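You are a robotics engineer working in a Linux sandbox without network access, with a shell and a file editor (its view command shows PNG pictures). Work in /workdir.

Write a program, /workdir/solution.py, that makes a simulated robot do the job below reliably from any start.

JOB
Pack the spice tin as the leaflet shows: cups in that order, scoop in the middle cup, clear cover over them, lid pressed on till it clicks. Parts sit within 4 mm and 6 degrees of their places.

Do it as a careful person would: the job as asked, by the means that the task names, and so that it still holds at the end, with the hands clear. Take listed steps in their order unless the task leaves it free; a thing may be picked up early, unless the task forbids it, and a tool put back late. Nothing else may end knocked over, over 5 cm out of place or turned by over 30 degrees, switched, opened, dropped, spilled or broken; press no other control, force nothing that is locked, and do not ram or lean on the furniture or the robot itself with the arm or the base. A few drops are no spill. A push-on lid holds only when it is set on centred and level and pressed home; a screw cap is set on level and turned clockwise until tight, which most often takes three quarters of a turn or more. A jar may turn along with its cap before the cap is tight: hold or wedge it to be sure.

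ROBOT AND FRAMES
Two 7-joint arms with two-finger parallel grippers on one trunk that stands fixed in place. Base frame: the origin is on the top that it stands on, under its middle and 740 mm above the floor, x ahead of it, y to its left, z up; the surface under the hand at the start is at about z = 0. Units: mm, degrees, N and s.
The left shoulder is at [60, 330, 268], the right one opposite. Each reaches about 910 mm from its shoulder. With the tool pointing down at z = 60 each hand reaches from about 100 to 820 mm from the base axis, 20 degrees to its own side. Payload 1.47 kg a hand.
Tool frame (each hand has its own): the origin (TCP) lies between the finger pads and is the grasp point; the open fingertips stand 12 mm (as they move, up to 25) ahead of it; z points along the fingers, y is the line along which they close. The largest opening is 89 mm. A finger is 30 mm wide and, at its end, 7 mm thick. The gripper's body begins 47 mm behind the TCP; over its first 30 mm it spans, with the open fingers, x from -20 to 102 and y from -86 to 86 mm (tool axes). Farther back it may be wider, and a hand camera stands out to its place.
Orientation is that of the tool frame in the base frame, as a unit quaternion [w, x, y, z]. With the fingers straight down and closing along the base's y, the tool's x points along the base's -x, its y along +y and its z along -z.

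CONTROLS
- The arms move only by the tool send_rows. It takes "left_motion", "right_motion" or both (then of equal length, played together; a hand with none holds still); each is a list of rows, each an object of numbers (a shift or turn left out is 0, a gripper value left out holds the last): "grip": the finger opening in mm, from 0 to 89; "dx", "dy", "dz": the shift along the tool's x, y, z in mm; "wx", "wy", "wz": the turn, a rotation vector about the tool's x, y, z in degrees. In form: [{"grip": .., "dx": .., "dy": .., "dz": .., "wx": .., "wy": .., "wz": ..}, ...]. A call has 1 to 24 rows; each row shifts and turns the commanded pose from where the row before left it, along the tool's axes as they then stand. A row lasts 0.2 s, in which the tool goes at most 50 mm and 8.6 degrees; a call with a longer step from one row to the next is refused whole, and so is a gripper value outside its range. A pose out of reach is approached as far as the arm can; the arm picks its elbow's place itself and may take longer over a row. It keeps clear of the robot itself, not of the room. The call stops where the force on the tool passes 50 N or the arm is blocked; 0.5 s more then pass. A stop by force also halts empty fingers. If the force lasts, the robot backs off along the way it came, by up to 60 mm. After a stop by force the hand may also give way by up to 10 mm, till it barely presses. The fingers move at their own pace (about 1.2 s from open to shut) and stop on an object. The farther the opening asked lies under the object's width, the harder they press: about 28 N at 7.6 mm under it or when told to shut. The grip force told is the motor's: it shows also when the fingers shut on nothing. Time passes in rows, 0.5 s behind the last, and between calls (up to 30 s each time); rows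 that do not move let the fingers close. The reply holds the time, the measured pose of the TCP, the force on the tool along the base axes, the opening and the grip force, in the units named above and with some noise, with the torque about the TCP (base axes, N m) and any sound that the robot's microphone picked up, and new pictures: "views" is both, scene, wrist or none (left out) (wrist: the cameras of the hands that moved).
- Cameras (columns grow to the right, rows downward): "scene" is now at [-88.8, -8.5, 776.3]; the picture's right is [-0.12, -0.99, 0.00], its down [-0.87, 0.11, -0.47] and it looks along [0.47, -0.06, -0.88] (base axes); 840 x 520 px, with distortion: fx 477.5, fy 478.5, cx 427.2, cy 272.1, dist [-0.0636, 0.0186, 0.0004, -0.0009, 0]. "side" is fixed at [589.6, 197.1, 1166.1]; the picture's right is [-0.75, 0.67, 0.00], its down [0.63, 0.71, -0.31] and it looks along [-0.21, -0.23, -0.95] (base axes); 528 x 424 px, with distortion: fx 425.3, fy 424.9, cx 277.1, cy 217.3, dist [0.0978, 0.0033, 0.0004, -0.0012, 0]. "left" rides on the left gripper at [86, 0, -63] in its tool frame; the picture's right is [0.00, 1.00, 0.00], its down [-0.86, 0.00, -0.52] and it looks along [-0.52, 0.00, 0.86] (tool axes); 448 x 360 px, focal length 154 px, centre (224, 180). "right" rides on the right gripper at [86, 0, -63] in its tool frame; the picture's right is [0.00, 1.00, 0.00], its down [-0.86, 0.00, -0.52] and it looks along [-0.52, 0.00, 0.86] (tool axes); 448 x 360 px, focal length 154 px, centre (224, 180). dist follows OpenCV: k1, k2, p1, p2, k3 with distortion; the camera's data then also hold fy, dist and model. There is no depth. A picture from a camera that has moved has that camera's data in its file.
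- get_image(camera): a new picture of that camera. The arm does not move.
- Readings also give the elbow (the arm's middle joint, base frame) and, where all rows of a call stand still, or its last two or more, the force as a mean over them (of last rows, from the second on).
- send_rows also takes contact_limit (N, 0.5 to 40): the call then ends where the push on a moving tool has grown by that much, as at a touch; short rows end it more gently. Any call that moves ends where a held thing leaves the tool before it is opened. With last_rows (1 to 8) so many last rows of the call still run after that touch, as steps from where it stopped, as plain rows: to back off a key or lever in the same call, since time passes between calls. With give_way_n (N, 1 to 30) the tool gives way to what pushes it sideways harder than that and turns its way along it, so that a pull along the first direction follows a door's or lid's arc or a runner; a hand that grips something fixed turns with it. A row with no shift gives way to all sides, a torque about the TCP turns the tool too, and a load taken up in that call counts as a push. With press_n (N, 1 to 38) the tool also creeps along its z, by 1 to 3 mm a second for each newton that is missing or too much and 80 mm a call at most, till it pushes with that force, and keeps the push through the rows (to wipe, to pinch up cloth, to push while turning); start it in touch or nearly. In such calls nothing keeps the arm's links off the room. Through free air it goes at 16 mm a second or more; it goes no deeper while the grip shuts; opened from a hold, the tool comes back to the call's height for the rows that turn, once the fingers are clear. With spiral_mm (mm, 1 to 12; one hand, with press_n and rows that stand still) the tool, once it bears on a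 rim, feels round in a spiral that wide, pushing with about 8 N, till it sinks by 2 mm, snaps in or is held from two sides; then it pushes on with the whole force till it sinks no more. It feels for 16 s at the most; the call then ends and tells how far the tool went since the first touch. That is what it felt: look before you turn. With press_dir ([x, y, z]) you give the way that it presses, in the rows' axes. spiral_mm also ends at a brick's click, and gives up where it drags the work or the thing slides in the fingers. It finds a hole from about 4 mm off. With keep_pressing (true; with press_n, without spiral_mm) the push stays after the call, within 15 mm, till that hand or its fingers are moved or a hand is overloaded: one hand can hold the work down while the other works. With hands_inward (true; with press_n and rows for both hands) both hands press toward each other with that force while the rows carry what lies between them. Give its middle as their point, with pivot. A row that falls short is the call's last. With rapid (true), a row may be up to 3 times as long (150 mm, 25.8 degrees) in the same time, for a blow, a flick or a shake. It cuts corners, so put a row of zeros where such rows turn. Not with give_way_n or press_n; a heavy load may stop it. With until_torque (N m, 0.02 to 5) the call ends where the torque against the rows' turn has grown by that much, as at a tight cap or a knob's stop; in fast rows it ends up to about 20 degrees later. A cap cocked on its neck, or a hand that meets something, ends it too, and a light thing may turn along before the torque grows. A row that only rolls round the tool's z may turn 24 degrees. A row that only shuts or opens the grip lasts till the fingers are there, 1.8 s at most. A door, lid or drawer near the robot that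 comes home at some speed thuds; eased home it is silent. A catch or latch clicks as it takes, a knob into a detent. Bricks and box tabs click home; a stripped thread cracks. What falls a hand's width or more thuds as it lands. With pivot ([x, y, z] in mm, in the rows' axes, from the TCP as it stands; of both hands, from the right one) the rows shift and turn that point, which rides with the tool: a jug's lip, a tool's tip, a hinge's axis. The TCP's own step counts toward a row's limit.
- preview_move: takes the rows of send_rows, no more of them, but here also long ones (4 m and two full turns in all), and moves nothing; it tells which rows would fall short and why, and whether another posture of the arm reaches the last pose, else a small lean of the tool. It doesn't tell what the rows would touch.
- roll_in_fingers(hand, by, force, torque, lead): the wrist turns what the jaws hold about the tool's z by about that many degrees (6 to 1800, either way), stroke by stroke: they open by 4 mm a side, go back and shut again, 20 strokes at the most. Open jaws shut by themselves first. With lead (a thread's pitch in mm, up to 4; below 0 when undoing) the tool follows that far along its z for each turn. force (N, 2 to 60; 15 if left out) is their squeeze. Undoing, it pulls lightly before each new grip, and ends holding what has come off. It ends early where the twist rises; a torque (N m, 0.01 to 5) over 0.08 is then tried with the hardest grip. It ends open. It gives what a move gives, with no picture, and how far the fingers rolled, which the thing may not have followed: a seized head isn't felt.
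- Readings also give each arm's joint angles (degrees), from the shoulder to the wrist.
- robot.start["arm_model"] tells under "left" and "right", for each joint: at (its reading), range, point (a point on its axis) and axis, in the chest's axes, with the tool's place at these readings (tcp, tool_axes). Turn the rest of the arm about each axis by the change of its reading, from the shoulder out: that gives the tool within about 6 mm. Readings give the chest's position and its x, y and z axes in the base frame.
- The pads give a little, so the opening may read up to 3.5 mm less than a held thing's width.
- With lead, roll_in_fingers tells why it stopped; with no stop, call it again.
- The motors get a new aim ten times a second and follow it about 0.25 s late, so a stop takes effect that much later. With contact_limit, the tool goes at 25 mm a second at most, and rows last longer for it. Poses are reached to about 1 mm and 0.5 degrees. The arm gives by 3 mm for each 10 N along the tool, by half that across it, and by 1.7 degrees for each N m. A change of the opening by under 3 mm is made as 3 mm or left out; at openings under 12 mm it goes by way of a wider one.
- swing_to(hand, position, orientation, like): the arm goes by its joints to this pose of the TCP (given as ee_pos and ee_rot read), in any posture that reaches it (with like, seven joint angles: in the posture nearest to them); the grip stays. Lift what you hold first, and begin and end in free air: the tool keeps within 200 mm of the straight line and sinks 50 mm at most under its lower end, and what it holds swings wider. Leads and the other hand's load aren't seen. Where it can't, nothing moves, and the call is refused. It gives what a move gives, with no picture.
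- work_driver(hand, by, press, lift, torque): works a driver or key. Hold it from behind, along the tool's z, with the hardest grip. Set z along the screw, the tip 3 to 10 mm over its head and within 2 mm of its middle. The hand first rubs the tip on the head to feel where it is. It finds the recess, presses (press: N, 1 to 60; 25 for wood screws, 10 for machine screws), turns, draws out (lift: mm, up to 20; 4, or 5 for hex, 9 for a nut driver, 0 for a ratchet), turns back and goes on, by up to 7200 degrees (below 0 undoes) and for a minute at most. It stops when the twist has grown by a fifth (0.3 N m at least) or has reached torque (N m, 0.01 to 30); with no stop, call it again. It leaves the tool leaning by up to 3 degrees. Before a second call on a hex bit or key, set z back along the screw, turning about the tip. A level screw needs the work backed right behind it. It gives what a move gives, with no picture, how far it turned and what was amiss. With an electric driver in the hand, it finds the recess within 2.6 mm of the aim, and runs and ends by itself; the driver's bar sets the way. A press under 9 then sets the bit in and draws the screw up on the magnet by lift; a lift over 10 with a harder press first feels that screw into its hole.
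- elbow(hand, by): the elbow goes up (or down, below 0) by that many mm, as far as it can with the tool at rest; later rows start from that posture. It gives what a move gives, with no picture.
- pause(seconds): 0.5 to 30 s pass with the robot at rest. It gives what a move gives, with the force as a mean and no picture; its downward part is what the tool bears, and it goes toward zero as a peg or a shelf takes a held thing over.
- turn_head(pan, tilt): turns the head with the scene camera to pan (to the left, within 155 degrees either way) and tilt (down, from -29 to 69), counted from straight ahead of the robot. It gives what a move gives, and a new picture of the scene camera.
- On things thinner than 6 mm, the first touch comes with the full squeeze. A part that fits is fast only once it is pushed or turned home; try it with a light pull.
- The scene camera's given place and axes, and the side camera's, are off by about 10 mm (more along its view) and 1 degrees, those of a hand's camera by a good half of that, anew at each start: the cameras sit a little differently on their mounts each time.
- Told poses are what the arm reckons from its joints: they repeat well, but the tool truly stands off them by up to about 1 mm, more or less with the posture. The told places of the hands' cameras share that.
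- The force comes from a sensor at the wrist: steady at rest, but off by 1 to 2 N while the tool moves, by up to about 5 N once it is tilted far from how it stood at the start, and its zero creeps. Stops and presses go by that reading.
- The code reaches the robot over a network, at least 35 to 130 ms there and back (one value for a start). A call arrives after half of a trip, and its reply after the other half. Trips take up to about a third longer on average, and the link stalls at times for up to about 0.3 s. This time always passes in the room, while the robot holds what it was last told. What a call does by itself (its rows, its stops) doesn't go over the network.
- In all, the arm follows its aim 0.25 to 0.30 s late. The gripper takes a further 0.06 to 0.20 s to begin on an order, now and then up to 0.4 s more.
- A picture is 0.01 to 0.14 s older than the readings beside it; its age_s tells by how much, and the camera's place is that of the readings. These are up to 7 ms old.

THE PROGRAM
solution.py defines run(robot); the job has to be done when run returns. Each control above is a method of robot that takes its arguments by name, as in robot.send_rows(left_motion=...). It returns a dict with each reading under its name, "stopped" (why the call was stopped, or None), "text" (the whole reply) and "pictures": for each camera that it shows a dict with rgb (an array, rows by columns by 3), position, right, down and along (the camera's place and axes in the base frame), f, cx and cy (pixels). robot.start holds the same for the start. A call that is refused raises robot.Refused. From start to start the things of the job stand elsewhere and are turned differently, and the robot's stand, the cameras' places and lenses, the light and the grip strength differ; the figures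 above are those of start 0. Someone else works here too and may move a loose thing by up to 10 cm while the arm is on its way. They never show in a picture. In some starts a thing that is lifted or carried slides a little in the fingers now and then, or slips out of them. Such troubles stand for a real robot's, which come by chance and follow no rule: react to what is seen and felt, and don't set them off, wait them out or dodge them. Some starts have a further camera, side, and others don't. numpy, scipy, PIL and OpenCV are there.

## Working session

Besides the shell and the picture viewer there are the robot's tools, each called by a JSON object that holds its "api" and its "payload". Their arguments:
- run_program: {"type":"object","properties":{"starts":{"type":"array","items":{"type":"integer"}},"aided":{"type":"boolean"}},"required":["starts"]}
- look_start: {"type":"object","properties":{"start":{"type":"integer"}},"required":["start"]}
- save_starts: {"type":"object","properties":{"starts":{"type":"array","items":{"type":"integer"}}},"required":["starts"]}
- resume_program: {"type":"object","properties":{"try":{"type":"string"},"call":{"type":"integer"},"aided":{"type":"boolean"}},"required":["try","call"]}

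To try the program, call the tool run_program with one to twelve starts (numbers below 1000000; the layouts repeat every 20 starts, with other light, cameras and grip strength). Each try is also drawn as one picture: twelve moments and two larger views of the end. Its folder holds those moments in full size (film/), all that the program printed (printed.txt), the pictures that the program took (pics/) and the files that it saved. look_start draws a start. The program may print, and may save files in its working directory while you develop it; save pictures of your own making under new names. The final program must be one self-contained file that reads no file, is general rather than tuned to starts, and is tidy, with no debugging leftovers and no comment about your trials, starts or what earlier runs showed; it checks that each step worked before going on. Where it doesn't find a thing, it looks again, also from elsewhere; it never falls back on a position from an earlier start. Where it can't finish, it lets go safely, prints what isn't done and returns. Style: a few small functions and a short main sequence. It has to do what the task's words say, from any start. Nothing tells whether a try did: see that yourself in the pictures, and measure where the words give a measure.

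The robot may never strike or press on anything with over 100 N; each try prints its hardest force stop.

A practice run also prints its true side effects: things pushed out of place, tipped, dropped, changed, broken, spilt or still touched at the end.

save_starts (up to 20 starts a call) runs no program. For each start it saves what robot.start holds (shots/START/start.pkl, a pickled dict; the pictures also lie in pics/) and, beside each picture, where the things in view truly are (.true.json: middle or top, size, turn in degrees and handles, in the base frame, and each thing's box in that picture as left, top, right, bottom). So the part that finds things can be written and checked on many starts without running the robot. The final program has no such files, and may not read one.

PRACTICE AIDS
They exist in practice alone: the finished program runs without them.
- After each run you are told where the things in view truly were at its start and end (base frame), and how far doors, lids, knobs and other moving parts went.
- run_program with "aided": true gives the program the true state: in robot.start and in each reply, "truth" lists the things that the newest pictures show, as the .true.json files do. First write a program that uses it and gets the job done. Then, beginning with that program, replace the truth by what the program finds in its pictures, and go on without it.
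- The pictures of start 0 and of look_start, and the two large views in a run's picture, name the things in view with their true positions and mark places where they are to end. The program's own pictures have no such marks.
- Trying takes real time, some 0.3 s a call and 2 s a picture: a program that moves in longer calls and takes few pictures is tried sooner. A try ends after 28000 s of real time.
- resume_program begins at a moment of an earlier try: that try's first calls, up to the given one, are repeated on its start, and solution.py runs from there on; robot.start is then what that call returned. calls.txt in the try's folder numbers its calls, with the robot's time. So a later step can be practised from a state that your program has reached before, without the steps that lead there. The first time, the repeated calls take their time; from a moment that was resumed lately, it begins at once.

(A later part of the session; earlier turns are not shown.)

{"api": "run_program", "payload": {"starts": [72,81,82,83,84,85,86,87,88,89,90,91], "aided": true}}

```text
start 72: the program ran to its end; ended at 547 s after 406 calls; force stops 0; side effects: none; picture: runs/048_start72/film.png
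truly, at the start (base frame, mm): round spice tin middle [339.0, 8.0, 24.0], turned -86.0 degrees; turmeric cup middle [177.0, 69.0, 20.0], turned -70.0 degrees; chilli powder cup middle [368.0, 231.0, 20.0], turned -123.0 degrees; mustard seed cup middle [168.0, -43.0, 20.0], turned 91.0 degrees; urad dal cup middle [333.0, 343.0, 20.0], turned -147.0 degrees; cumin seed cup middle [383.0, -157.0, 20.0], turned -12.0 degrees; fennel seed cup middle [216.0, 181.0, 20.0], turned -121.0 degrees; red lentil cup middle [247.0, 265.0, 20.0], turned 91.0 degrees; brass spice scoop middle [248.0, -274.0, 6.0], turned 121.0 degrees; clear inner cover middle [402.0, 518.0, 8.0], turned 106.0 degrees; spice tin lid middle [396.0, -364.0, 24.0], turned 93.0 degrees; leaflet middle [653.0, -38.0, 133.0], turned -89.0 degrees
truly, at the end (base frame, mm): round spice tin middle [338.0, 7.0, 24.0], turned -86.0 degrees; turmeric cup middle [336.0, 6.0, 24.0], turned -70.0 degrees; chilli powder cup middle [393.0, 6.0, 24.0], turned -168.0 degrees; mustard seed cup middle [366.0, 58.0, 24.0], turned 89.0 degrees; urad dal cup middle [309.0, 57.0, 24.0], turned -146.0 degrees; cumin seed cup middle [280.0, 6.0, 24.0], turned -11.0 degrees; fennel seed cup middle [309.0, -43.0, 24.0], turned -120.0 degrees; red lentil cup middle [366.0, -44.0, 24.0], turned 76.0 degrees; brass spice scoop middle [336.0, 7.0, 36.0], turned -90.0 degrees; clear inner cover middle [339.0, 7.0, 52.0], turned 106.0 degrees; spice tin lid middle [338.0, 7.0, 63.0], turned 93.0 degrees
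#406 GOOD len 1.4, fen 0.3, cum 1.1, ura 0.3, mus 1.4, chi 2.7, tur 2.2, sco 2.0 +0deg, cov 1.0, lid 0.0 turn 0
END t 547 cpu 17.8

start 81: the program ran to its end; ended at 463 s after 375 calls; force stops 0; side effects: none; picture: runs/048_start81/film.png
truly, at the start (base frame, mm): round spice tin middle [374.0, 82.0, 24.0], turned -78.0 degrees; turmeric cup middle [249.0, -82.0, 20.0], turned -117.0 degrees; chilli powder cup middle [312.0, 287.0, 20.0], turned -72.0 degrees; mustard seed cup middle [212.0, 90.0, 20.0], turned 42.0 degrees; urad dal cup middle [470.0, 318.0, 20.0], turned 80.0 degrees; cumin seed cup middle [412.0, -80.0, 20.0], turned 163.0 degrees; fennel seed cup middle [119.0, 184.0, 20.0], turned 42.0 degrees; red lentil cup middle [205.0, 364.0, 20.0], turned -72.0 degrees; brass spice scoop middle [269.0, -170.0, 6.0], turned 148.0 degrees; clear inner cover middle [408.0, 606.0, 8.0], turned -21.0 degrees; spice tin lid middle [497.0, -353.0, 24.0], turned -130.0 degrees; leaflet middle [645.0, 98.0, 133.0], turned -89.0 degrees
truly, at the end (base frame, mm): round spice tin middle [373.0, 81.0, 24.0], turned -78.0 degrees; turmeric cup middle [374.0, 81.0, 24.0], turned -115.0 degrees; chilli powder cup middle [432.0, 82.0, 24.0], turned -130.0 degrees; mustard seed cup middle [402.0, 132.0, 24.0], turned 60.0 degrees; urad dal cup middle [343.0, 132.0, 24.0], turned 80.0 degrees; cumin seed cup middle [316.0, 81.0, 24.0], turned 161.0 degrees; fennel seed cup middle [343.0, 30.0, 24.0], turned 41.0 degrees; red lentil cup middle [402.0, 31.0, 24.0], turned -72.0 degrees; brass spice scoop middle [374.0, 83.0, 36.0], turned -89.0 degrees; clear inner cover middle [372.0, 82.0, 52.0], turned -22.0 degrees; spice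 tin lid middle [373.0, 81.0, 63.0], turned -130.0 degrees
#375 GOOD len 0.3, fen 1.7, cum 0.5, ura 1.7, mus 1.2, chi 1.8, tur 1.0, sco 2.2 +1deg, cov 1.4, lid 0.0 turn 0
END t 462 cpu 12.7

start 82: the program ran to its end; ended at 616 s after 620 calls; force stops 0; side effects: none; picture: runs/048_start82/film.png
truly, at the start (base frame, mm): round spice tin middle [340.0, 200.0, 24.0], turned -90.0 degrees; turmeric cup middle [477.0, 6.0, 20.0], turned -129.0 degrees; chilli powder cup middle [142.0, 497.0, 20.0], turned 6.0 degrees; mustard seed cup middle [308.0, 58.0, 20.0], turned 173.0 degrees; urad dal cup middle [223.0, 359.0, 20.0], turned -26.0 degrees; cumin seed cup middle [495.0, 153.0, 20.0], turned 86.0 degrees; fennel seed cup middle [388.0, 428.0, 20.0], turned -58.0 degrees; red lentil cup middle [504.0, 497.0, 20.0], turned 1.0 degrees; brass spice scoop middle [378.0, -23.0, 6.0], turned 101.0 degrees; clear inner cover middle [448.0, 675.0, 8.0], turned -160.0 degrees; spice tin lid middle [376.0, -274.0, 24.0], turned -51.0 degrees; leaflet middle [655.0, 217.0, 133.0], turned -91.0 degrees
truly, at the end (base frame, mm): round spice tin middle [340.0, 200.0, 24.0], turned -90.0 degrees; turmeric cup middle [477.0, 6.0, 20.0], turned -129.0 degrees; chilli powder cup middle [200.0, 508.0, 20.0], turned -13.0 degrees; mustard seed cup middle [368.0, 249.0, 24.0], turned 165.0 degrees; urad dal cup middle [313.0, 251.0, 24.0], turned -113.0 degrees; cumin seed cup middle [282.0, 200.0, 24.0], turned 127.0 degrees; fennel seed cup middle [311.0, 151.0, 24.0], turned -65.0 degrees; red lentil cup middle [368.0, 152.0, 24.0], turned 0.0 degrees; brass spice scoop middle [378.0, -23.0, 6.0], turned 101.0 degrees; clear inner cover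 middle [448.0, 675.0, 8.0], turned -160.0 degrees; spice tin lid middle [376.0, -274.0, 24.0], turned -51.0 degrees
#103  fennel has left the fingers.
#304  chilli has left the fingers.
#616 Giving up, as the chilli does not get to its place. Not packed: chilli, turmeric, scoop, cover, lid.
#620 BAD len 1.9, fen 0.8, cum 0.5, ura 2.1, mus 1.1, chi 365.9 z-4, tur 237.5 z-4, sco 226.2 z-30 -169deg, cov 487.1 z-44, lid 475.4 z-40 turn 0
END t 616 cpu 20.7

start 83: the program ran to its end; ended at 427 s after 349 calls; force stops 0; side effects: none; picture: runs/048_start83/film.png
truly, at the start (base frame, mm): round spice tin middle [267.0, 1.0, 24.0], turned 91.0 degrees; turmeric cup middle [437.0, 104.0, 20.0], turned 26.0 degrees; chilli powder cup middle [477.0, 330.0, 20.0], turned -57.0 degrees; mustard seed cup middle [465.0, 1.0, 20.0], turned 49.0 degrees; urad dal cup middle [276.0, 298.0, 20.0], turned 17.0 degrees; cumin seed cup middle [221.0, 200.0, 20.0], turned 121.0 degrees; fennel seed cup middle [394.0, 238.0, 20.0], turned 31.0 degrees; red lentil cup middle [228.0, 397.0, 20.0], turned -50.0 degrees; brass spice scoop middle [133.0, -117.0, 6.0], turned 118.0 degrees; clear inner cover middle [450.0, 519.0, 8.0], turned 41.0 degrees; spice tin lid middle [366.0, -328.0, 24.0], turned -164.0 degrees; leaflet middle [641.0, 54.0, 133.0], turned -93.0 degrees
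truly, at the end (base frame, mm): round spice tin middle [265.0, -1.0, 24.0], turned 91.0 degrees; turmeric cup middle [265.0, -2.0, 24.0], turned 28.0 degrees; chilli powder cup middle [322.0, -2.0, 24.0], turned -117.0 degrees; mustard seed cup middle [293.0, 47.0, 24.0], turned 49.0 degrees; urad dal cup middle [237.0, 48.0, 24.0], turned 18.0 degrees; cumin seed cup middle [207.0, -1.0, 24.0], turned 122.0 degrees; fennel seed cup middle [234.0, -50.0, 24.0], turned 34.0 degrees; red lentil cup middle [294.0, -52.0, 24.0], turned -53.0 degrees; brass spice scoop middle [264.0, -3.0, 36.0], turned -89.0 degrees; clear inner cover middle [265.0, 0.0, 52.0], turned 41.0 degrees; spice tin lid middle [265.0, -1.0, 63.0], turned -163.0 degrees
#349 GOOD len 1.2, fen 2.4, cum 0.5, ura 1.1, mus 1.9, chi 1.1, tur 1.0, sco 2.2 +1deg, cov 1.0, lid 0.0 turn 0
END t 427 cpu 12.6

start 84: the program ran to its end; ended at 524 s after 412 calls; force stops 0; side effects: none; picture: runs/048_start84/film.png
truly, at the start (base frame, mm): round spice tin middle [215.0, 41.0, 24.0], turned -92.0 degrees; turmeric cup middle [451.0, -85.0, 20.0], turned 52.0 degrees; chilli powder cup middle [433.0, 328.0, 20.0], turned 159.0 degrees; mustard seed cup middle [228.0, -125.0, 20.0], turned 37.0 degrees; urad dal cup middle [199.0, 252.0, 20.0], turned -21.0 degrees; cumin seed cup middle [395.0, 117.0, 20.0], turned -154.0 degrees; fennel seed cup middle [327.0, 227.0, 20.0], turned 3.0 degrees; red lentil cup middle [366.0, 20.0, 20.0], turned -128.0 degrees; brass spice scoop middle [379.0, -82.0, 6.0], turned 116.0 degrees; clear inner cover middle [239.0, 496.0, 8.0], turned -165.0 degrees; spice tin lid middle [493.0, -368.0, 24.0], turned -154.0 degrees; leaflet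 middle [627.0, 134.0, 133.0], turned -83.0 degrees
truly, at the end (base frame, mm): round spice tin middle [213.0, 38.0, 24.0], turned -92.0 degrees; turmeric cup middle [213.0, 38.0, 24.0], turned 54.0 degrees; chilli powder cup middle [269.0, 36.0, 24.0], turned 101.0 degrees; mustard seed cup middle [241.0, 89.0, 24.0], turned 34.0 degrees; urad dal cup middle [185.0, 87.0, 24.0], turned -33.0 degrees; cumin seed cup middle [156.0, 38.0, 24.0], turned -154.0 degrees; fennel seed cup middle [184.0, -11.0, 24.0], turned 8.0 degrees; red lentil cup middle [242.0, -14.0, 24.0], turned -142.0 degrees; brass spice scoop middle [213.0, 36.0, 36.0], turned -89.0 degrees; clear inner cover middle [214.0, 38.0, 52.0], turned -164.0 degrees; spice tin lid middle [213.0, 38.0, 63.0], turned -153.0 degrees
#170  fingers meet something beside the urad.
#412 GOOD len 2.2, fen 0.8, cum 0.5, ura 1.1, mus 1.4, chi 2.5, tur 0.0, sco 2.0 +1deg, cov 1.0, lid 0.0 turn 0
END t 523 cpu 19.6

start 85: the program ran to its end; ended at 537 s after 424 calls; force stops 0; side effects: none; picture: runs/048_start85/film.png
truly, at the start (base frame, mm): round spice tin middle [332.0, 115.0, 24.0], turned -99.0 degrees; turmeric cup middle [123.0, 83.0, 20.0], turned -82.0 degrees; chilli powder cup middle [280.0, 335.0, 20.0], turned 100.0 degrees; mustard seed cup middle [304.0, -94.0, 20.0], turned -94.0 degrees; urad dal cup middle [136.0, 174.0, 20.0], turned 162.0 degrees; cumin seed cup middle [386.0, -117.0, 20.0], turned -75.0 degrees; fennel seed cup middle [487.0, 159.0, 20.0], turned -118.0 degrees; red lentil cup middle [435.0, 288.0, 20.0], turned 153.0 degrees; brass spice scoop middle [242.0, -162.0, 6.0], turned 129.0 degrees; clear inner cover middle [349.0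, 543.0, 8.0], turned -64.0 degrees; spice tin lid middle [292.0, -314.0, 24.0], turned -10.0 degrees; leaflet middle [648.0, 133.0, 133.0], turned -90.0 degrees
truly, at the end (base frame, mm): round spice tin middle [331.0, 113.0, 24.0], turned -99.0 degrees; turmeric cup middle [330.0, 112.0, 24.0], turned -79.0 degrees; chilli powder cup middle [388.0, 113.0, 24.0], turned 41.0 degrees; mustard seed cup middle [360.0, 163.0, 24.0], turned -96.0 degrees; urad dal cup middle [303.0, 162.0, 24.0], turned -121.0 degrees; cumin seed cup middle [273.0, 113.0, 24.0], turned -79.0 degrees; fennel seed cup middle [301.0, 64.0, 24.0], turned -121.0 degrees; red lentil cup middle [358.0, 63.0, 24.0], turned 169.0 degrees; brass spice scoop middle [330.0, 111.0, 36.0], turned -91.0 degrees; clear inner cover middle [330.0, 114.0, 52.0], turned -62.0 degrees; spice tin lid middle [331.0, 113.0, 63.0], turned -10.0 degrees
#254  turmeric has left the fingers.
#275  left hand did not get through.
nudged turmeric 6
#424 GOOD len 1.8, fen 1.5, cum 0.5, ura 1.1, mus 0.3, chi 0.5, tur 1.4, sco 2.2 -1deg, cov 1.4, lid 0.0 turn 0
END t 537 cpu 13.3

start 86: the program ran to its end; ended at 431 s after 422 calls; force stops 0; side effects: none; picture: runs/048_start86/film.png
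truly, at the start (base frame, mm): round spice tin middle [384.0, 35.0, 24.0], turned 16.0 degrees; turmeric cup middle [172.0, -38.0, 20.0], turned -26.0 degrees; chilli powder cup middle [277.0, 492.0, 20.0], turned 30.0 degrees; mustard seed cup middle [230.0, 66.0, 20.0], turned -177.0 degrees; urad dal cup middle [456.0, 318.0, 20.0], turned -64.0 degrees; cumin seed cup middle [272.0, -153.0, 20.0], turned 140.0 degrees; fennel seed cup middle [362.0, 360.0, 20.0], turned 24.0 degrees; red lentil cup middle [162.0, 279.0, 20.0], turned -82.0 degrees; brass spice scoop middle [156.0, -255.0, 6.0], turned 64.0 degrees; clear inner cover middle [494.0, 565.0, 8.0], turned -160.0 degrees; spice tin lid middle [492.0, -286.0, 24.0], turned 163.0 degrees; leaflet middle [633.0, 116.0, 133.0], turned -88.0 degrees
truly, at the end (base frame, mm): round spice tin middle [384.0, 35.0, 24.0], turned 16.0 degrees; turmeric cup middle [383.0, 34.0, 24.0], turned -24.0 degrees; chilli powder cup middle [439.0, 34.0, 24.0], turned -77.0 degrees; mustard seed cup middle [412.0, 83.0, 24.0], turned -145.0 degrees; urad dal cup middle [355.0, 83.0, 24.0], turned -62.0 degrees; cumin seed cup middle [326.0, 34.0, 24.0], turned 141.0 degrees; fennel seed cup middle [356.0, -14.0, 24.0], turned 24.0 degrees; red lentil cup middle [413.0, -16.0, 24.0], turned -82.0 degrees; brass spice scoop middle [156.0, -255.0, 6.0], turned 64.0 degrees; clear inner cover middle [494.0, 565.0, 8.0], turned -160.0 degrees; spice tin lid middle [492.0, -286.0, 24.0], turned 163.0 degrees
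#269  scoop is no longer there.
#296  scoop does not keep still.
#325 Trying again, as no hand gets a grip on it.
#418 Giving up, as the scoop does not get to its place. Not packed: scoop, cover, lid.
#422 BAD len 1.2, fen 1.1, cum 1.1, ura 1.8, mus 1.9, chi 2.7, tur 1.4, sco 368.9 z-30 +154deg, cov 541.3 z-44, lid 338.7 z-40 turn 0
END t 431 cpu 15.9

start 87: the program ran to its end; ended at 521 s after 408 calls; force stops 0; side effects: none; picture: runs/048_start87/film.png
truly, at the start (base frame, mm): round spice tin middle [332.0, 82.0, 24.0], turned -85.0 degrees; turmeric cup middle [484.0, 45.0, 20.0], turned -36.0 degrees; chilli powder cup middle [228.0, 226.0, 20.0], turned -82.0 degrees; mustard seed cup middle [182.0, -212.0, 20.0], turned -144.0 degrees; urad dal cup middle [169.0, 6.0, 20.0], turned -93.0 degrees; cumin seed cup middle [389.0, -81.0, 20.0], turned 159.0 degrees; fennel seed cup middle [454.0, 325.0, 20.0], turned 77.0 degrees; red lentil cup middle [275.0, 381.0, 20.0], turned -37.0 degrees; brass spice scoop middle [250.0, -235.0, 6.0], turned -84.0 degrees; clear inner cover middle [476.0, 504.0, 8.0], turned 145.0 degrees; spice tin lid middle [507.0, -319.0, 24.0], turned 77.0 degrees; leaflet middle [639.0, 100.0, 133.0], turned -90.0 degrees
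truly, at the end (base frame, mm): round spice tin middle [331.0, 80.0, 24.0], turned -86.0 degrees; turmeric cup middle [330.0, 79.0, 24.0], turned -36.0 degrees; chilli powder cup middle [389.0, 81.0, 24.0], turned -129.0 degrees; mustard seed cup middle [360.0, 131.0, 24.0], turned -147.0 degrees; urad dal cup middle [303.0, 129.0, 24.0], turned -92.0 degrees; cumin seed cup middle [274.0, 80.0, 24.0], turned 157.0 degrees; fennel seed cup middle [300.0, 31.0, 24.0], turned 78.0 degrees; red lentil cup middle [360.0, 31.0, 24.0], turned -37.0 degrees; brass spice scoop middle [330.0, 80.0, 36.0], turned -91.0 degrees; clear inner cover middle [331.0, 80.0, 52.0], turned 147.0 degrees; spice tin lid middle [331.0, 80.0, 63.0], turned 77.0 degrees
nudged turmeric 3
#408 GOOD len 0.8, fen 2.4, cum 0.5, ura 1.1, mus 1.2, chi 1.1, tur 1.4, sco 1.0 -1deg, cov 0.0, lid 0.0 turn 0
END t 521 cpu 16.9

start 88: the program ran to its end; ended at 493 s after 375 calls; force stops 0; side effects: none; picture: runs/048_start88/film.png
truly, at the start (base frame, mm): round spice tin middle [211.0, 93.0, 24.0], turned 1.0 degrees; turmeric cup middle [443.0, -119.0, 20.0], turned 75.0 degrees; chilli powder cup middle [59.0, 213.0, 20.0], turned -155.0 degrees; mustard seed cup middle [375.0, 20.0, 20.0], turned -144.0 degrees; urad dal cup middle [487.0, 299.0, 20.0], turned 155.0 degrees; cumin seed cup middle [382.0, 126.0, 20.0], turned 136.0 degrees; fennel seed cup middle [312.0, 283.0, 20.0], turned 168.0 degrees; red lentil cup middle [150.0, 456.0, 20.0], turned 11.0 degrees; brass spice scoop middle [182.0, -152.0, 6.0], turned -25.0 degrees; clear inner cover middle [521.0, 454.0, 8.0], turned 83.0 degrees; spice tin lid middle [420.0, -326.0, 24.0], turned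 146.0 degrees; leaflet middle [646.0, 80.0, 133.0], turned -89.0 degrees
truly, at the end (base frame, mm): round spice tin middle [210.0, 91.0, 24.0], turned 1.0 degrees; turmeric cup middle [211.0, 90.0, 24.0], turned 76.0 degrees; chilli powder cup middle [267.0, 92.0, 24.0], turned -139.0 degrees; mustard seed cup middle [238.0, 140.0, 24.0], turned -146.0 degrees; urad dal cup middle [180.0, 140.0, 24.0], turned 154.0 degrees; cumin seed cup middle [153.0, 90.0, 24.0], turned 135.0 degrees; fennel seed cup middle [181.0, 42.0, 24.0], turned 167.0 degrees; red lentil cup middle [238.0, 40.0, 24.0], turned 11.0 degrees; brass spice scoop middle [213.0, 91.0, 36.0], turned -88.0 degrees; clear inner cover middle [210.0, 91.0, 52.0], turned 84.0 degrees; spice tin lid middle [210.0, 91.0, 63.0], turned 145.0 degrees
#375 GOOD len 1.4, fen 0.8, cum 1.1, ura 1.5, mus 1.1, chi 1.1, tur 1.4, sco 3.0 +2deg, cov 0.0, lid 0.0 turn 0
END t 493 cpu 12.7

start 89: the program ran to its end; ended at 488 s after 365 calls; force stops 0; side effects: none; picture: runs/048_start89/film.png
truly, at the start (base frame, mm): round spice tin middle [340.0, 50.0, 24.0], turned -90.0 degrees; turmeric cup middle [426.0, 199.0, 20.0], turned -13.0 degrees; chilli powder cup middle [197.0, 453.0, 20.0], turned -116.0 degrees; mustard seed cup middle [425.0, -161.0, 20.0], turned -137.0 degrees; urad dal cup middle [103.0, 76.0, 20.0], turned -132.0 degrees; cumin seed cup middle [189.0, -30.0, 20.0], turned -137.0 degrees; fennel seed cup middle [287.0, -124.0, 20.0], turned 17.0 degrees; red lentil cup middle [234.0, 193.0, 20.0], turned 153.0 degrees; brass spice scoop middle [414.0, -81.0, 6.0], turned 126.0 degrees; clear inner cover middle [461.0, 408.0, 8.0], turned -151.0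 degrees; spice tin lid middle [400.0, -348.0, 24.0], turned -80.0 degrees; leaflet middle [639.0, 52.0, 133.0], turned -89.0 degrees
truly, at the end (base frame, mm): round spice tin middle [339.0, 48.0, 24.0], turned -90.0 degrees; turmeric cup middle [339.0, 48.0, 24.0], turned -11.0 degrees; chilli powder cup middle [394.0, 47.0, 24.0], turned 169.0 degrees; mustard seed cup middle [367.0, 100.0, 24.0], turned -138.0 degrees; urad dal cup middle [311.0, 96.0, 24.0], turned 171.0 degrees; cumin seed cup middle [281.0, 46.0, 24.0], turned -136.0 degrees; fennel seed cup middle [310.0, -3.0, 24.0], turned 15.0 degrees; red lentil cup middle [366.0, -1.0, 24.0], turned -163.0 degrees; brass spice scoop middle [339.0, 46.0, 36.0], turned -90.0 degrees; clear inner cover middle [340.0, 49.0, 52.0], turned -150.0 degrees; spice tin lid middle [339.0, 48.0, 63.0], turned -80.0 degrees
#365 GOOD len 1.9, fen 1.2, cum 2.1, ura 1.9, mus 2.3, chi 2.7, tur 0.0, sco 2.0 +0deg, cov 1.4, lid 0.0 turn 0
END t 488 cpu 14.0

start 90: the program ran to its end; ended at 503 s after 399 calls; force stops 0; side effects: none; picture: runs/048_start90/film.png
truly, at the start (base frame, mm): round spice tin middle [324.0, -58.0, 24.0], turned -82.0 degrees; turmeric cup middle [133.0, -131.0, 20.0], turned -154.0 degrees; chilli powder cup middle [147.0, -34.0, 20.0], turned 49.0 degrees; mustard seed cup middle [273.0, -307.0, 20.0], turned 43.0 degrees; urad dal cup middle [85.0, 83.0, 20.0], turned -4.0 degrees; cumin seed cup middle [407.0, -260.0, 20.0], turned 173.0 degrees; fennel seed cup middle [237.0, 180.0, 20.0], turned 48.0 degrees; red lentil cup middle [23.0, 213.0, 20.0], turned 49.0 degrees; brass spice scoop middle [165.0, -316.0, 6.0], turned 160.0 degrees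; clear inner cover middle [342.0, 384.0, 8.0], turned -129.0 degrees; spice tin lid middle [407.0, -525.0, 24.0], turned -140.0 degrees; leaflet middle [573.0, -63.0, 133.0], turned -93.0 degrees
truly, at the end (base frame, mm): round spice tin middle [321.0, -60.0, 24.0], turned -82.0 degrees; turmeric cup middle [322.0, -59.0, 24.0], turned -156.0 degrees; chilli powder cup middle [379.0, -59.0, 24.0], turned 107.0 degrees; mustard seed cup middle [352.0, -10.0, 24.0], turned 29.0 degrees; urad dal cup middle [293.0, -9.0, 24.0], turned -80.0 degrees; cumin seed cup middle [263.0, -59.0, 24.0], turned -142.0 degrees; fennel seed cup middle [290.0, -111.0, 24.0], turned 48.0 degrees; red lentil cup middle [349.0, -109.0, 24.0], turned 50.0 degrees; brass spice scoop middle [321.0, -60.0, 36.0], turned -91.0 degrees; clear inner cover middle [322.0, -60.0, 52.0], turned -128.0 degrees; spice tin lid middle [321.0, -60.0, 63.0], turned -140.0 degrees
#399 GOOD len 1.1, fen 2.6, cum 1.1, ura 1.4, mus 2.3, chi 1.1, tur 1.4, sco 0.0 -1deg, cov 1.0, lid 0.0 turn 0
END t 503 cpu 18.6

start 91: the program ran to its end; ended at 553 s after 414 calls; force stops 0; side effects: none; picture: runs/048_start91/film.png
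truly, at the start (base frame, mm): round spice tin middle [289.0, 55.0, 24.0], turned -87.0 degrees; turmeric cup middle [126.0, -86.0, 20.0], turned 67.0 degrees; chilli powder cup middle [135.0, 123.0, 20.0], turned 114.0 degrees; mustard seed cup middle [190.0, -209.0, 20.0], turned -155.0 degrees; urad dal cup middle [44.0, 193.0, 20.0], turned -83.0 degrees; cumin seed cup middle [262.0, -364.0, 20.0], turned -59.0 degrees; fennel seed cup middle [443.0, 200.0, 20.0], turned -105.0 degrees; red lentil cup middle [264.0, 328.0, 20.0], turned -153.0 degrees; brass spice scoop middle [310.0, -83.0, 6.0], turned -78.0 degrees; clear inner cover middle [377.0, 470.0, 8.0], turned 0.0 degrees; spice tin lid middle [508.0, -295.0, 24.0], turned -100.0 degrees; leaflet middle [603.0, 76.0, 133.0], turned -90.0 degrees
truly, at the end (base frame, mm): round spice tin middle [288.0, 54.0, 24.0], turned -87.0 degrees; turmeric cup middle [287.0, 55.0, 24.0], turned 68.0 degrees; chilli powder cup middle [345.0, 55.0, 24.0], turned 114.0 degrees; mustard seed cup middle [316.0, 105.0, 24.0], turned -154.0 degrees; urad dal cup middle [259.0, 103.0, 24.0], turned -86.0 degrees; cumin seed cup middle [230.0, 55.0, 24.0], turned -58.0 degrees; fennel seed cup middle [260.0, 6.0, 24.0], turned -104.0 degrees; red lentil cup middle [318.0, 4.0, 24.0], turned -153.0 degrees; brass spice scoop middle [287.0, 55.0, 36.0], turned -91.0 degrees; clear inner cover middle [290.0, 55.0, 52.0], turned 1.0 degrees; spice tin lid middle [288.0, 54.0, 63.0], turned -100.0 degrees
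nudged turmeric 3
#414 GOOD len 1.3, fen 1.9, cum 1.1, ura 0.8, mus 1.4, chi 1.1, tur 1.4, sco 1.4 -1deg, cov 2.2, lid 0.0 turn 0
END t 553 cpu 19.0
```

```bash
cd /workdir; cat > dev/nt.sh <<'E'
#!/bin/bash
sed 's/array//g; s/  */ /g' /workdir/runs/$1*/notes.txt | awk -v A=$2 -v B=$3 '{n=substr($2,2)+0; if(n>=A&&n<=B)print}' | cut -c1-${4:-165}
E
chmod +x dev/nt.sh; dev/nt.sh 048_start82 280 380; echo ======; dev/nt.sh 048_start86 240 335
```

```text
 336.9 #280 sight chilli True [202. 510.4 0. -15.1] err [0. 0.4 0. 0. ] tilt 0
 336.9 #281 preview: left hand would fall short: row 3 (row 3: the arm would meet the robot's body; short by 16.0 mm and 0.0 degrees; another posture of the arm reac
 336.9 #282 preview: left hand would fall short: row 3 (row 3: the arm would meet the robot's body; short by 30.0 mm and 0.0 degrees; another posture of the arm reac
 336.9 #283 preview: left hand would fall short: row 3 (row 3: the arm would meet the robot's body; short by 23.0 mm and 0.0 degrees; another posture of the arm reac
 336.9 #284 preview: left hand would fall short: row 3 (row 3: the arm would meet the robot's body; short by 23.0 mm and 0.0 degrees; another posture of the arm reac
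 336.9 #285 preview: left hand would fall short: row 3 (row 3: the arm would meet the robot's body; short by 19.0 mm and 0.0 degrees; another posture of the arm reac
 336.9 #286 preview: left hand would fall short: row 3 (row 3: the arm would meet the robot's body; short by 16.0 mm and 0.0 degrees; another posture of the arm reac
 336.9 #287 preview: left hand would fall short: row 3, 7 (row 3: the arm would meet the robot's body; short by 19.0 mm and 0.0 degrees; another posture of the arm r
 336.9 #288 preview: left hand would fall short: row 3, 7 (row 3: the arm would meet the robot's body; short by 18.0 mm and 0.0 degrees; another posture of the arm r
 336.9 #289 preview: left hand would fall short: row 3, 7 (row 3: the arm would meet the robot's body; short by 20.0 mm and 0.0 degrees; another posture of the arm r
 336.9 #290 preview: left hand would fall short: row 3, 7 (row 3: the arm would meet the robot's body; short by 16.0 mm and 0.0 degrees; another posture of the arm r
 336.9 #291 preview: left hand would fall short: row 3, 7 (row 3: the arm would meet the robot's body; short by 18.0 mm and 0.0 degrees; another posture of the arm r
 336.9 #292 preview: left hand would fall short: row 3, 7 (row 3: the arm would meet the robot's body; short by 25.0 mm and 0.0 degrees; another posture of the arm r
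 336.9 #293 PLAN chilli left 55.5 [203. 510.2 54.5 -15.1 18. ] [201. 509.7 112.5 -15. 18. ] ASIDE
 340.3 #295 follow left [203. 510.2 114.5 -15.1 18. ] miss [ 0.1 0.4 -0.3] 71.0
 341.6 #297 sight chilli True [201.4 510.8 0. -15.1] err [-0.6 0.8 0. 0. ] tilt 0
 343.0 #298 follow left [202.4 510.5 79.5 -15.1 18. ] miss [-0.5 0.1 0. ] 71.0
 343.0 #299 sight chilli True [200.9 510.6 0. -15.1] err [-1.1 0.6 0. 0. ] tilt 0
 344.2 #300 follow left [201.9 510.4 79.5 -15.1 18. ] miss [ 0.1 0. -0.1] 71.0
 346.2 #301 follow left [201.9 510.4 54.5 -15.1 18. ] miss [-0.4 -0.6 -0.9] 71.0
 347.7 #302 grip 43.5 55.1
 349.0 #303 STOPPED stopped in row 5 (left hand): the held thing left the tool; the commanded pose is now the measured one [202.0, 510.4, 112.9] [251.2, -620.0, 382.
 350.1 #304 follow left [201.9 510.4 112.5 -15.1 18. ] FAILED miss [0.2 0. 0.4] 43.3
 350.1 #304 PRINT Trying again, as the chilli has left the fingers.
 352.4 #306 grip 53.3 53.3
 353.4 #307 follow left [202.1 510.5 120. -15.1 17.9] miss [-0.2 -0.4 -0.1] 53.3
 355.2 #309 follow left [201.4 510.6 202.3 -15.1 0. ] miss [-0.4 0.5 0.8] 88.1
 356.4 #310 elbow stays low [-203.2, 387.1, 396.0]
 359.9 #313 follow left [204.4 485.8 170. -83.1 0. ] miss [ 0.2 0.1 -0.1] 88.1
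 361.1 #314 elbow stays low [-209.0, 393.2, 379.2]
 365.0 #317 follow left [226.2 513.7 170. 6.9 0. ] miss [-0.2 -0.1 0.5] 88.1
 366.4 #318 elbow stays low [-188.0, 407.1, 413.9]
 370.2 #321 follow left [198.4 535.5 170. 96.9 0. ] miss [-0.1 0.1 -0.3] 88.1
 371.4 #322 elbow stays low [-203.9, 401.2, 387.0]
 371.4 #324 preview: left hand would fall short: row 2 (row 2: joint 1, 7 at its end (1 is at the shoulder); short by 2.0 mm and 3.0 degrees; another posture of the 
 371.4 #325 preview: left hand would fall short: row 2 (row 2: joint 1, 7 at its end (1 is at the shoulder); short by 3.0 mm and 3.0 degrees; another posture of the 
 371.4 #326 preview: left hand would fall short: row 2 (row 2: joint 1, 7 at its end (1 is at the shoulder); short by 6.0 mm and 3.0 degrees; another posture of the 
 371.4 #327 preview: left hand would fall short: row 2 (row 2: joint 1, 7 at its end (1 is at the shoulder); short by 6.0 mm and 3.0 degrees; another posture of the 
 371.4 #328 preview: left hand would fall short: row 2 (row 2: joint 1, 7 at its end (1 is at the shoulder); short by 8.0 mm and 3.0 degrees; another posture of the 
 371.4 #328 ALLROUND chilli err [-0.3 1.6 -0.6] mouth [201.9 515.6 39.4] tilt 2.89 0 head 81.85 score 0.74
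 375.0 #330 follow left [201.4 510.6 137.3 96.9 0. ] miss [ 0.2 -0.3 0.4] 88.1
 376.0 #331 elbow stays low [-208.9, 398.0, 375.9]
 376.0 #332 sight chilli True [202.2 514.2 0. -15.1] err [0.2 1.2 0. 0. ] tilt 0
 376.0 #333 preview: left hand would fall short: row 3 (row 3: the arm would meet the robot's body; short by 10.0 mm and 0.0 degrees; another posture of the arm reac
 376.0 #334 preview: left hand would fall short: row 3 (row 3: the arm would meet the robot's body; short by 9.0 mm and 0.0 degrees; another posture of the arm reach
 376.0 #335 preview: left hand would fall short: row 3 (row 3: the arm would meet the robot's body; short by 10.0 mm and 0.0 degrees; another posture of the arm reac
 376.0 #336 preview: left hand would fall short: row 3 (row 3: the arm would meet the robot's body; short by 10.0 mm and 0.0 degrees; another posture of the arm reac
 376.0 #337 preview: left hand would fall short: row 3 (row 3: the arm would meet the robot's body; short by 10.0 mm and 0.0 degrees; another posture of the arm reac
 376.0 #338 preview: left hand would fall short: row 3 (row 3: the arm would meet the robot's body; short by 10.0 mm and 0.0 degrees; another posture of the arm reac
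 376.0 #339 preview: left hand would fall short: row 3, 7 (row 3: the arm would meet the robot's body; short by 9.0 mm and 0.0 degrees; another posture of the arm re
 376.0 #340 preview: left hand would fall short: row 3, 7 (row 3: the arm would meet the robot's body; short by 10.0 mm and 0.0 degrees; another posture of the arm r
 376.0 #341 preview: left hand would fall short: row 3, 7 (row 3: the arm would meet the robot's body; short by 9.0 mm and 0.0 degrees; another posture of the arm re
 376.0 #342 preview: left hand would fall short: row 3, 7 (row 3: the arm would meet the robot's body; short by 10.0 mm and 0.0 degrees; another posture of the arm r
 376.0 #343 preview: left hand would fall short: row 3, 7 (row 3: the arm would meet the robot's body; short by 10.0 mm and 0.0 degrees; another posture of the arm r
 376.0 #344 preview: left hand would fall short: row 3, 7 (row 3: the arm would meet the robot's body; short by 10.0 mm and 0.0 degrees; another posture of the arm r
 376.0 #345 PLAN chilli left 55.5 [202.2 515.2 54.5 89.9 18. ] [200. 511. 112.5 90. 18. ] ASIDE
 379.5 #347 follow left [202.2 515.2 114.5 89.9 18. ] miss [ 0.1 0.5 -0.5] 71.0
 380.7 #348 elbow stays low [-160.9, 396.0, 456.0]
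 380.7 #349 sight chilli True [201.9 513.8 0. -15.1] err [-0.1 0.8 0. 0. ] tilt 0
 382.1 #350 follow left [201.9 514.7 79.5 89.9 18. ] miss [-0.1 -0.1 -0.8] 71.0
 382.1 #351 sight chilli True [202.2 513.6 0. -15.1] err [0.2 0.6 0. 0. ] tilt 0
 383.3 #352 follow left [202.2 514.6 79.5 89.9 18. ] miss [ 0.4 -0.2 0.5] 71.0
 385.4 #353 follow left [202.2 514.6 54.5 89.9 18. ] miss [-0.5 -0.3 0.3] 71.0
 386.8 #354 grip 43.5 54.4
 388.5 #355 follow left [202.2 514.6 112.5 89.9 18. ] miss [-0.2 0.7 -0.6] 54.4
 389.9 #357 follow left [200. 511. 112.5 90. 18. ] miss [0.4 0.7 0. ] 54.4
 390.9 #358 elbow stays low [-168.2, 397.0, 448.0]
 398.8 #361 follow left [200. 511. 49.9 90. 18. ] FAILED miss [ 0.1 -0.6 4.8] 54.4
 398.8 #361 lower chilli -5 -0.2 [-0.1, 0.0, 0.7] [-0.02, 0.08, 0.01]
 400.0 #362 grip 61.4 61.4
 403.2 #364 follow left [200.1 510.4 110. 90.3 17.9] miss [-0.2 0.6 0.1] 61.4
 404.9 #366 follow left [200.1 509.7 137.3 90.3 0. ] miss [-0.1 0.6 0.3] 87.7
 405.9 #367 elbow stays low [-208.9, 394.9, 377.8]
 405.9 #368 sight chilli True [200.7 510.4 0. -14.7] err [-0.3 0.4 0. 0. ] tilt 0
 405.9 #369 preview: left hand would fall short: row 3 (row 3: the arm would meet the robot's body; short by 20.0 mm and 0.0 degrees; another posture of the arm reac
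 405.9 #370 preview: left hand would fall short: row 3 (row 3: the arm would meet the robot's body; short by 25.0 mm and 0.0 degrees; another posture of the arm reac
 405.9 #371 preview: left hand would fall short: row 3 (row 3: the arm would meet the robot's body; short by 29.0 mm and 0.0 degrees; another posture of the arm reac
 405.9 #372 preview: left hand would fall short: row 3 (row 3: the arm would meet the robot's body; short by 20.0 mm and 0.0 degrees; another posture of the arm reac
 405.9 #373 preview: left hand would fall short: row 3 (row 3: the arm would meet the robot's body; short by 20.0 mm and 0.0 degrees; another posture of the arm reac
 405.9 #374 preview: left hand would fall short: row 3 (row 3: the arm would meet the robot's body; short by 20.0 mm and 0.0 degrees; another posture of the arm reac
 405.9 #375 preview: left hand would fall short: row 3, 7 (row 3: the arm would meet the robot's body; short by 20.0 mm and 0.0 degrees; another posture of the arm r
 405.9 #376 preview: left hand would fall short: row 3, 7 (row 3: the arm would meet the robot's body; short by 29.0 mm and 0.0 degrees; another posture of the arm r
 405.9 #377 preview: left hand would fall short: row 3, 7 (row 3: the arm would meet the robot's body; short by 26.0 mm and 0.0 degrees; another posture of the arm r
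 405.9 #378 preview: left hand would fall short: row 3, 7 (row 3: the arm would meet the robot's body; short by 19.0 mm and 0.0 degrees; another posture of the arm r
 405.9 #379 preview: left hand would fall short: row 3, 7 (row 3: the arm would meet the robot's body; short by 25.0 mm and 0.0 degrees; another posture of the arm r
 405.9 #380 preview: left hand would fall short: row 3, 7 (row 3: the arm would meet the robot's body; short by 29.0 mm and 0.0 degrees; another posture of the arm r
======
 298.2 #240 follow right [172.5 -37.9 78.7 -45. 0. ] miss [ 0.1 0.1 -0.2] 70.4
 298.2 #241 sight turmeric True [172.7 -37.5 0. 0. ] err [0.7 0.5 0. 0. ] tilt 0
 299.2 #242 follow right [172.7 -37.5 78.7 -45. 0. ] miss [-0.2 -0.3 -0.3] 70.4
 301.2 #243 follow right [172.7 -37.5 53.7 -45. 0. ] miss [ 0.5 0.3 -0.4] 70.4
 302.6 #244 grip 43.5 55.6
 304.2 #245 follow right [172.7 -37.5 111.7 -45. 0. ] miss [-0.2 -0.1 0. ] 55.6
 306.6 #247 follow right [383.5 33.5 111.7 -45. 0. ] miss [0.4 0.5 0.2] 55.6
 306.6 #248 tin tin (([ 0.1, -1.1, 0. , 0. ]), ([0.6, 0.4, 0. , 0. ])) 0
 306.6 #248 held turmeric (([0.2, 0.3, 0.5, 0. ]), ([0.4, 0.5, 0. , 0. ])) 0
 307.7 #249 follow right [383.8 33.6 111.7 -45. 0. ] miss [-0.2 0.3 0.1] 55.6
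 307.7 #250 tin tin (([ 0.3, -1.3, 0. , 0. ]), ([ 0.2, -0.2, 0. , 0. ])) 0
 307.7 #250 held turmeric (([1.1, 0.1, 0.4, 0. ]), ([0.7, 0.1, 0. , 0. ])) 0
 312.4 #251 follow right [383.8 33.6 67.4 -45. 0. ] miss [-0. -0.4 -0.8] 55.6
 312.4 #251 lower turmeric 14 13.2 [0.6, 0.3, -0.2] [-0.05, 0.08, 0.01]
 313.9 #252 grip 62.6 62.0
 316.7 #254 follow right [383.8 33.2 110. -44.9 -0.1] miss [-0.3 0. -0.1] 62.4
 317.9 #256 follow right [384.3 33.7 137.3 -44.9 0. ] miss [0. 0.7 0.4] 88.4
 317.9 #257 tin tin (([ 0.5, -1.1, 0. , 0. ]), ([0.2, 0.2, 0. , 0. ])) 0
 317.9 #257 sight turmeric True [384.3 33. 4. 0. ] err [ 1.3 -1. 0. 0. ] tilt 0 off place [-0.1 -0.9 0. 0. ]
 320.5 #259 follow right [ 226.6 -210.5 137.3 -44.9 0. ] miss [-0.2 0.1 -0.4] 88.4
 321.5 #261 sight scoop True [ 152.4 -264. 0. 66.2] err [ 0.4 -0.9 0. 2.2] tilt 0
 321.5 #262 PLAN scoop right 19.6 [ 155.4 -262.9 32.3 21.2 26. ] [ 233.1 -179.2 90.3 15. 26. ] ASIDE
 325.1 #264 follow right [ 155.4 -262.9 110. 21.2 26. ] miss [-0.1 0.3 0.3] 62.4
 325.1 #265 sight scoop True [ 152.3 -263.6 0. 65.8] err [ 0.2 -0.5 0. 1.8] tilt 0
 326.5 #266 follow right [ 155.2 -262.4 75. 21.2 26. ] miss [-0.3 -0.3 -0.4] 62.4
 326.5 #267 sight scoop True [ 151.6 -260. 0. 58.2] err [-0.4 3.1 0. -5.8] tilt 0
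 327.7 #268 follow right [ 154.6 -258.8 75. 21.2 26. ] miss [0.4 0.2 0.5] 62.4
 327.7 #269 sight scoop False [ 151.6 -260. 0. 58.2] err [-0.4 3.1 0. -5.8] tilt 0
 327.7 #269 PRINT Trying again, as the scoop is no longer there.
 330.1 #271 grip 72.4 72.4
 331.9 #272 follow right [ 155. -258.6 120. 21. 26. ] miss [ 0.6 -0.4 -0.1] 72.4
 333.5 #274 follow right [ 222.9 -205.5 137.3 21. 0. ] miss [-1. 0.7 0.9] 88.4
 333.5 #275 sight scoop True [ 152.4 -263.8 0. 64.7] err [ 0.4 -0.7 0. 0.7] tilt 0
 333.5 #276 PLAN scoop right 19.6 [ 154.5 -261.4 32.3 49.7 26. ] [ 232.2 -177.8 90.3 45. 26. ] ASIDE
 335.9 #278 follow right [ 154.5 -261.4 110. 49.7 26. ] miss [ 0.8 -0.4 -0.5] 62.0
 335.9 #279 sight scoop False [ 152.4 -263.8 0. 64.7] err [ 0.4 -0.7 0. 0.7] tilt 0
 335.9 #279 PRINT Trying again, as the scoop is no longer there.
 338.3 #281 grip 72.4 72.4
 339.5 #282 follow right [ 155.4 -261.8 120. 49.6 26.2] miss [-0.9 0.6 -0.4] 72.4
 341.5 #284 follow right [ 226.7 -210.7 137.3 49.6 0. ] miss [ 0.5 -0.4 0.6] 88.4
 341.5 #285 sight scoop True [ 152.3 -262.9 0. 64.5] err [0.3 0.2 0. 0.5] tilt 0
 341.5 #286 PLAN scoop right 19.6 [ 155.3 -259.4 33.1 49.5 34. ] [ 233.2 -176.8 91.1 45. 34. ] ASIDE
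 343.9 #288 follow right [ 155.3 -259.4 110. 49.5 34. ] miss [ 0.2 0.5 -0.3] 62.0
 343.9 #289 sight scoop True [ 155.4 -245.4 0. -115. ] err [ 3.3 17.7 0. -179. ] tilt 0
 345.3 #290 follow right [ 158.4 -241.9 75. 49.5 34. ] miss [-0.9 0. 0. ] 62.4
 345.3 #291 sight scoop True [ 150.8 -264. 0. 61.4] err [-1.2 -0.9 0. -2.6] tilt 0
 346.5 #292 follow right [ 153.8 -260.5 75. 49.5 34. ] miss [ 0.3 -0.5 -0.5] 62.4
 346.5 #293 sight scoop True [ 158.2 -246.2 0. 233.7] err [ 6.2 16.9 0. 169.7] tilt 0
 347.7 #294 follow right [ 161.2 -242.7 75. 49.5 34. ] miss [0.2 0.8 0.8] 62.4
 347.7 #295 sight scoop True [ 151.6 -263.7 0. 64.4] err [-0.5 -0.6 0. 0.4] tilt 0
 348.9 #296 follow right [ 154.6 -260.2 75. 49.5 34. ] miss [-0.9 -0.5 -0.7] 62.4
 348.9 #296 PRINT Trying again, as the scoop does not keep still.
 351.1 #298 grip 72.4 72.4
 352.9 #299 follow right [ 153.9 -260.4 120. 49.4 34. ] miss [ 0. -0.8 0.6] 72.4
 354.9 #301 follow right [ 226.1 -209.8 137.3 49.4 0. ] miss [0.2 0.2 0.1] 88.0
 354.9 #302 sight scoop True [ 151.6 -263.9 0. 64. ] err [-0.5 -0.9 0. 0. ] tilt 0
 354.9 #303 PLAN scoop right 19.6 [ 155.9 -262.5 33.1 19. 34. ] [ 234.4 -178.8 91.1 15. 34. ] ASIDE
 357.7 #305 follow right [ 155.9 -262.5 110. 19. 34. ] miss [-0. -0.5 -0.6] 62.0
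 357.7 #306 sight scoop True [ 152.2 -263.7 0. 66.2] err [ 0.2 -0.7 0. 2.2] tilt 0
 359.1 #307 follow right [ 156.5 -262.2 75. 19. 34. ] miss [-0.1 0.1 0.8] 62.0
 359.1 #308 sight scoop True [ 155.4 -245.6 0. 244. ] err [ 3.3 17.5 0. -180. ] tilt 0
 360.4 #309 follow right [ 159.7 -244.1 75. 19. 34. ] miss [ 0.2 0.1 -0.2] 62.0
 360.4 #310 sight scoop True [ 152.2 -263.3 0. 66. ] err [ 0.1 -0.2 0. 2. ] tilt 0
 361.6 #311 follow right [ 156.5 -261.8 75. 19. 34. ] miss [ 0. -0.1 -0.3] 62.0
 361.6 #312 sight scoop True [ 158.8 -245.9 0. 236.5] err [ 6.7 17.2 0. 172.5] tilt 0
 362.8 #313 follow right [ 163.1 -244.4 75. 19. 34. ] miss [ 0.5 0.1 -0.2] 62.0
 362.8 #313 PRINT Trying again, as the scoop does not keep still.
 364.8 #315 grip 72.0 72.0
 366.6 #316 follow right [ 163.5 -244.4 120. 18.9 33.9] miss [0.2 0. 0.3] 72.0
 368.6 #318 follow right [ 216.1 -197.1 137.3 18.9 0. ] miss [0.1 0. 0.6] 88.0
 368.6 #319 sight scoop True [ 152.6 -263.4 0. 66. ] err [ 0.5 -0.3 0. 2. ] tilt 0
 368.6 #320 preview: right hand would fall short: row 3, 4 (row 3: the arm would meet the robot's body; short by 69.0 mm and 0.0 degrees; another posture of the arm 
 368.6 #321 preview: right hand would fall short: row 3, 4 (row 3: the arm would meet the robot's body; short by 69.0 mm and 0.0 degrees; another posture of the arm 
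 368.6 #322 preview: right hand would fall short: row 3, 4 (row 3: the arm would meet the robot's body; short by 69.0 mm and 0.0 degrees; another posture of the arm 
 368.6 #323 preview: right hand would fall short: row 3, 4 (row 3: the arm would meet the robot's body; short by 63.0 mm and 0.0 degrees; another posture of the arm 
 368.6 #324 preview: right hand would fall short: row 3, 4 (row 3: the arm would meet the robot's body; short by 63.0 mm and 0.0 degrees; another posture of the arm 
 368.6 #325 preview: right hand would fall short: row 3, 4 (row 3: the arm would meet the robot's body; short by 69.0 mm and 0.0 degrees; another posture of the arm 
 368.6 #325 PRINT Trying again, as no hand gets a grip on it.
 371.1 #327 grip 98.0 88.0
 372.1 #328 follow right [ 216.2 -197.2 137.8 18.6 0.1] miss [0. 0. 0.] 88.0
 373.3 #330 follow right [ 226.4 -210.2 137.3 18.6 0. ] miss [-0.3 -0.6 -0.6] 88.0
 373.3 #331 sight scoop False [ 152.6 -263.4 0. 66. ] err [ 0.5 -0.3 0. 2. ] tilt 0
 374.5 #332 follow right [ 226.4 -210.2 150. 18.6 0. ] miss [0.1 0.2 0.6] 88.0
 379.0 #334 follow right [ 250. -620. 380. -90. 0.] miss [ 0.4 -0.6 -1.4] 88.0
```

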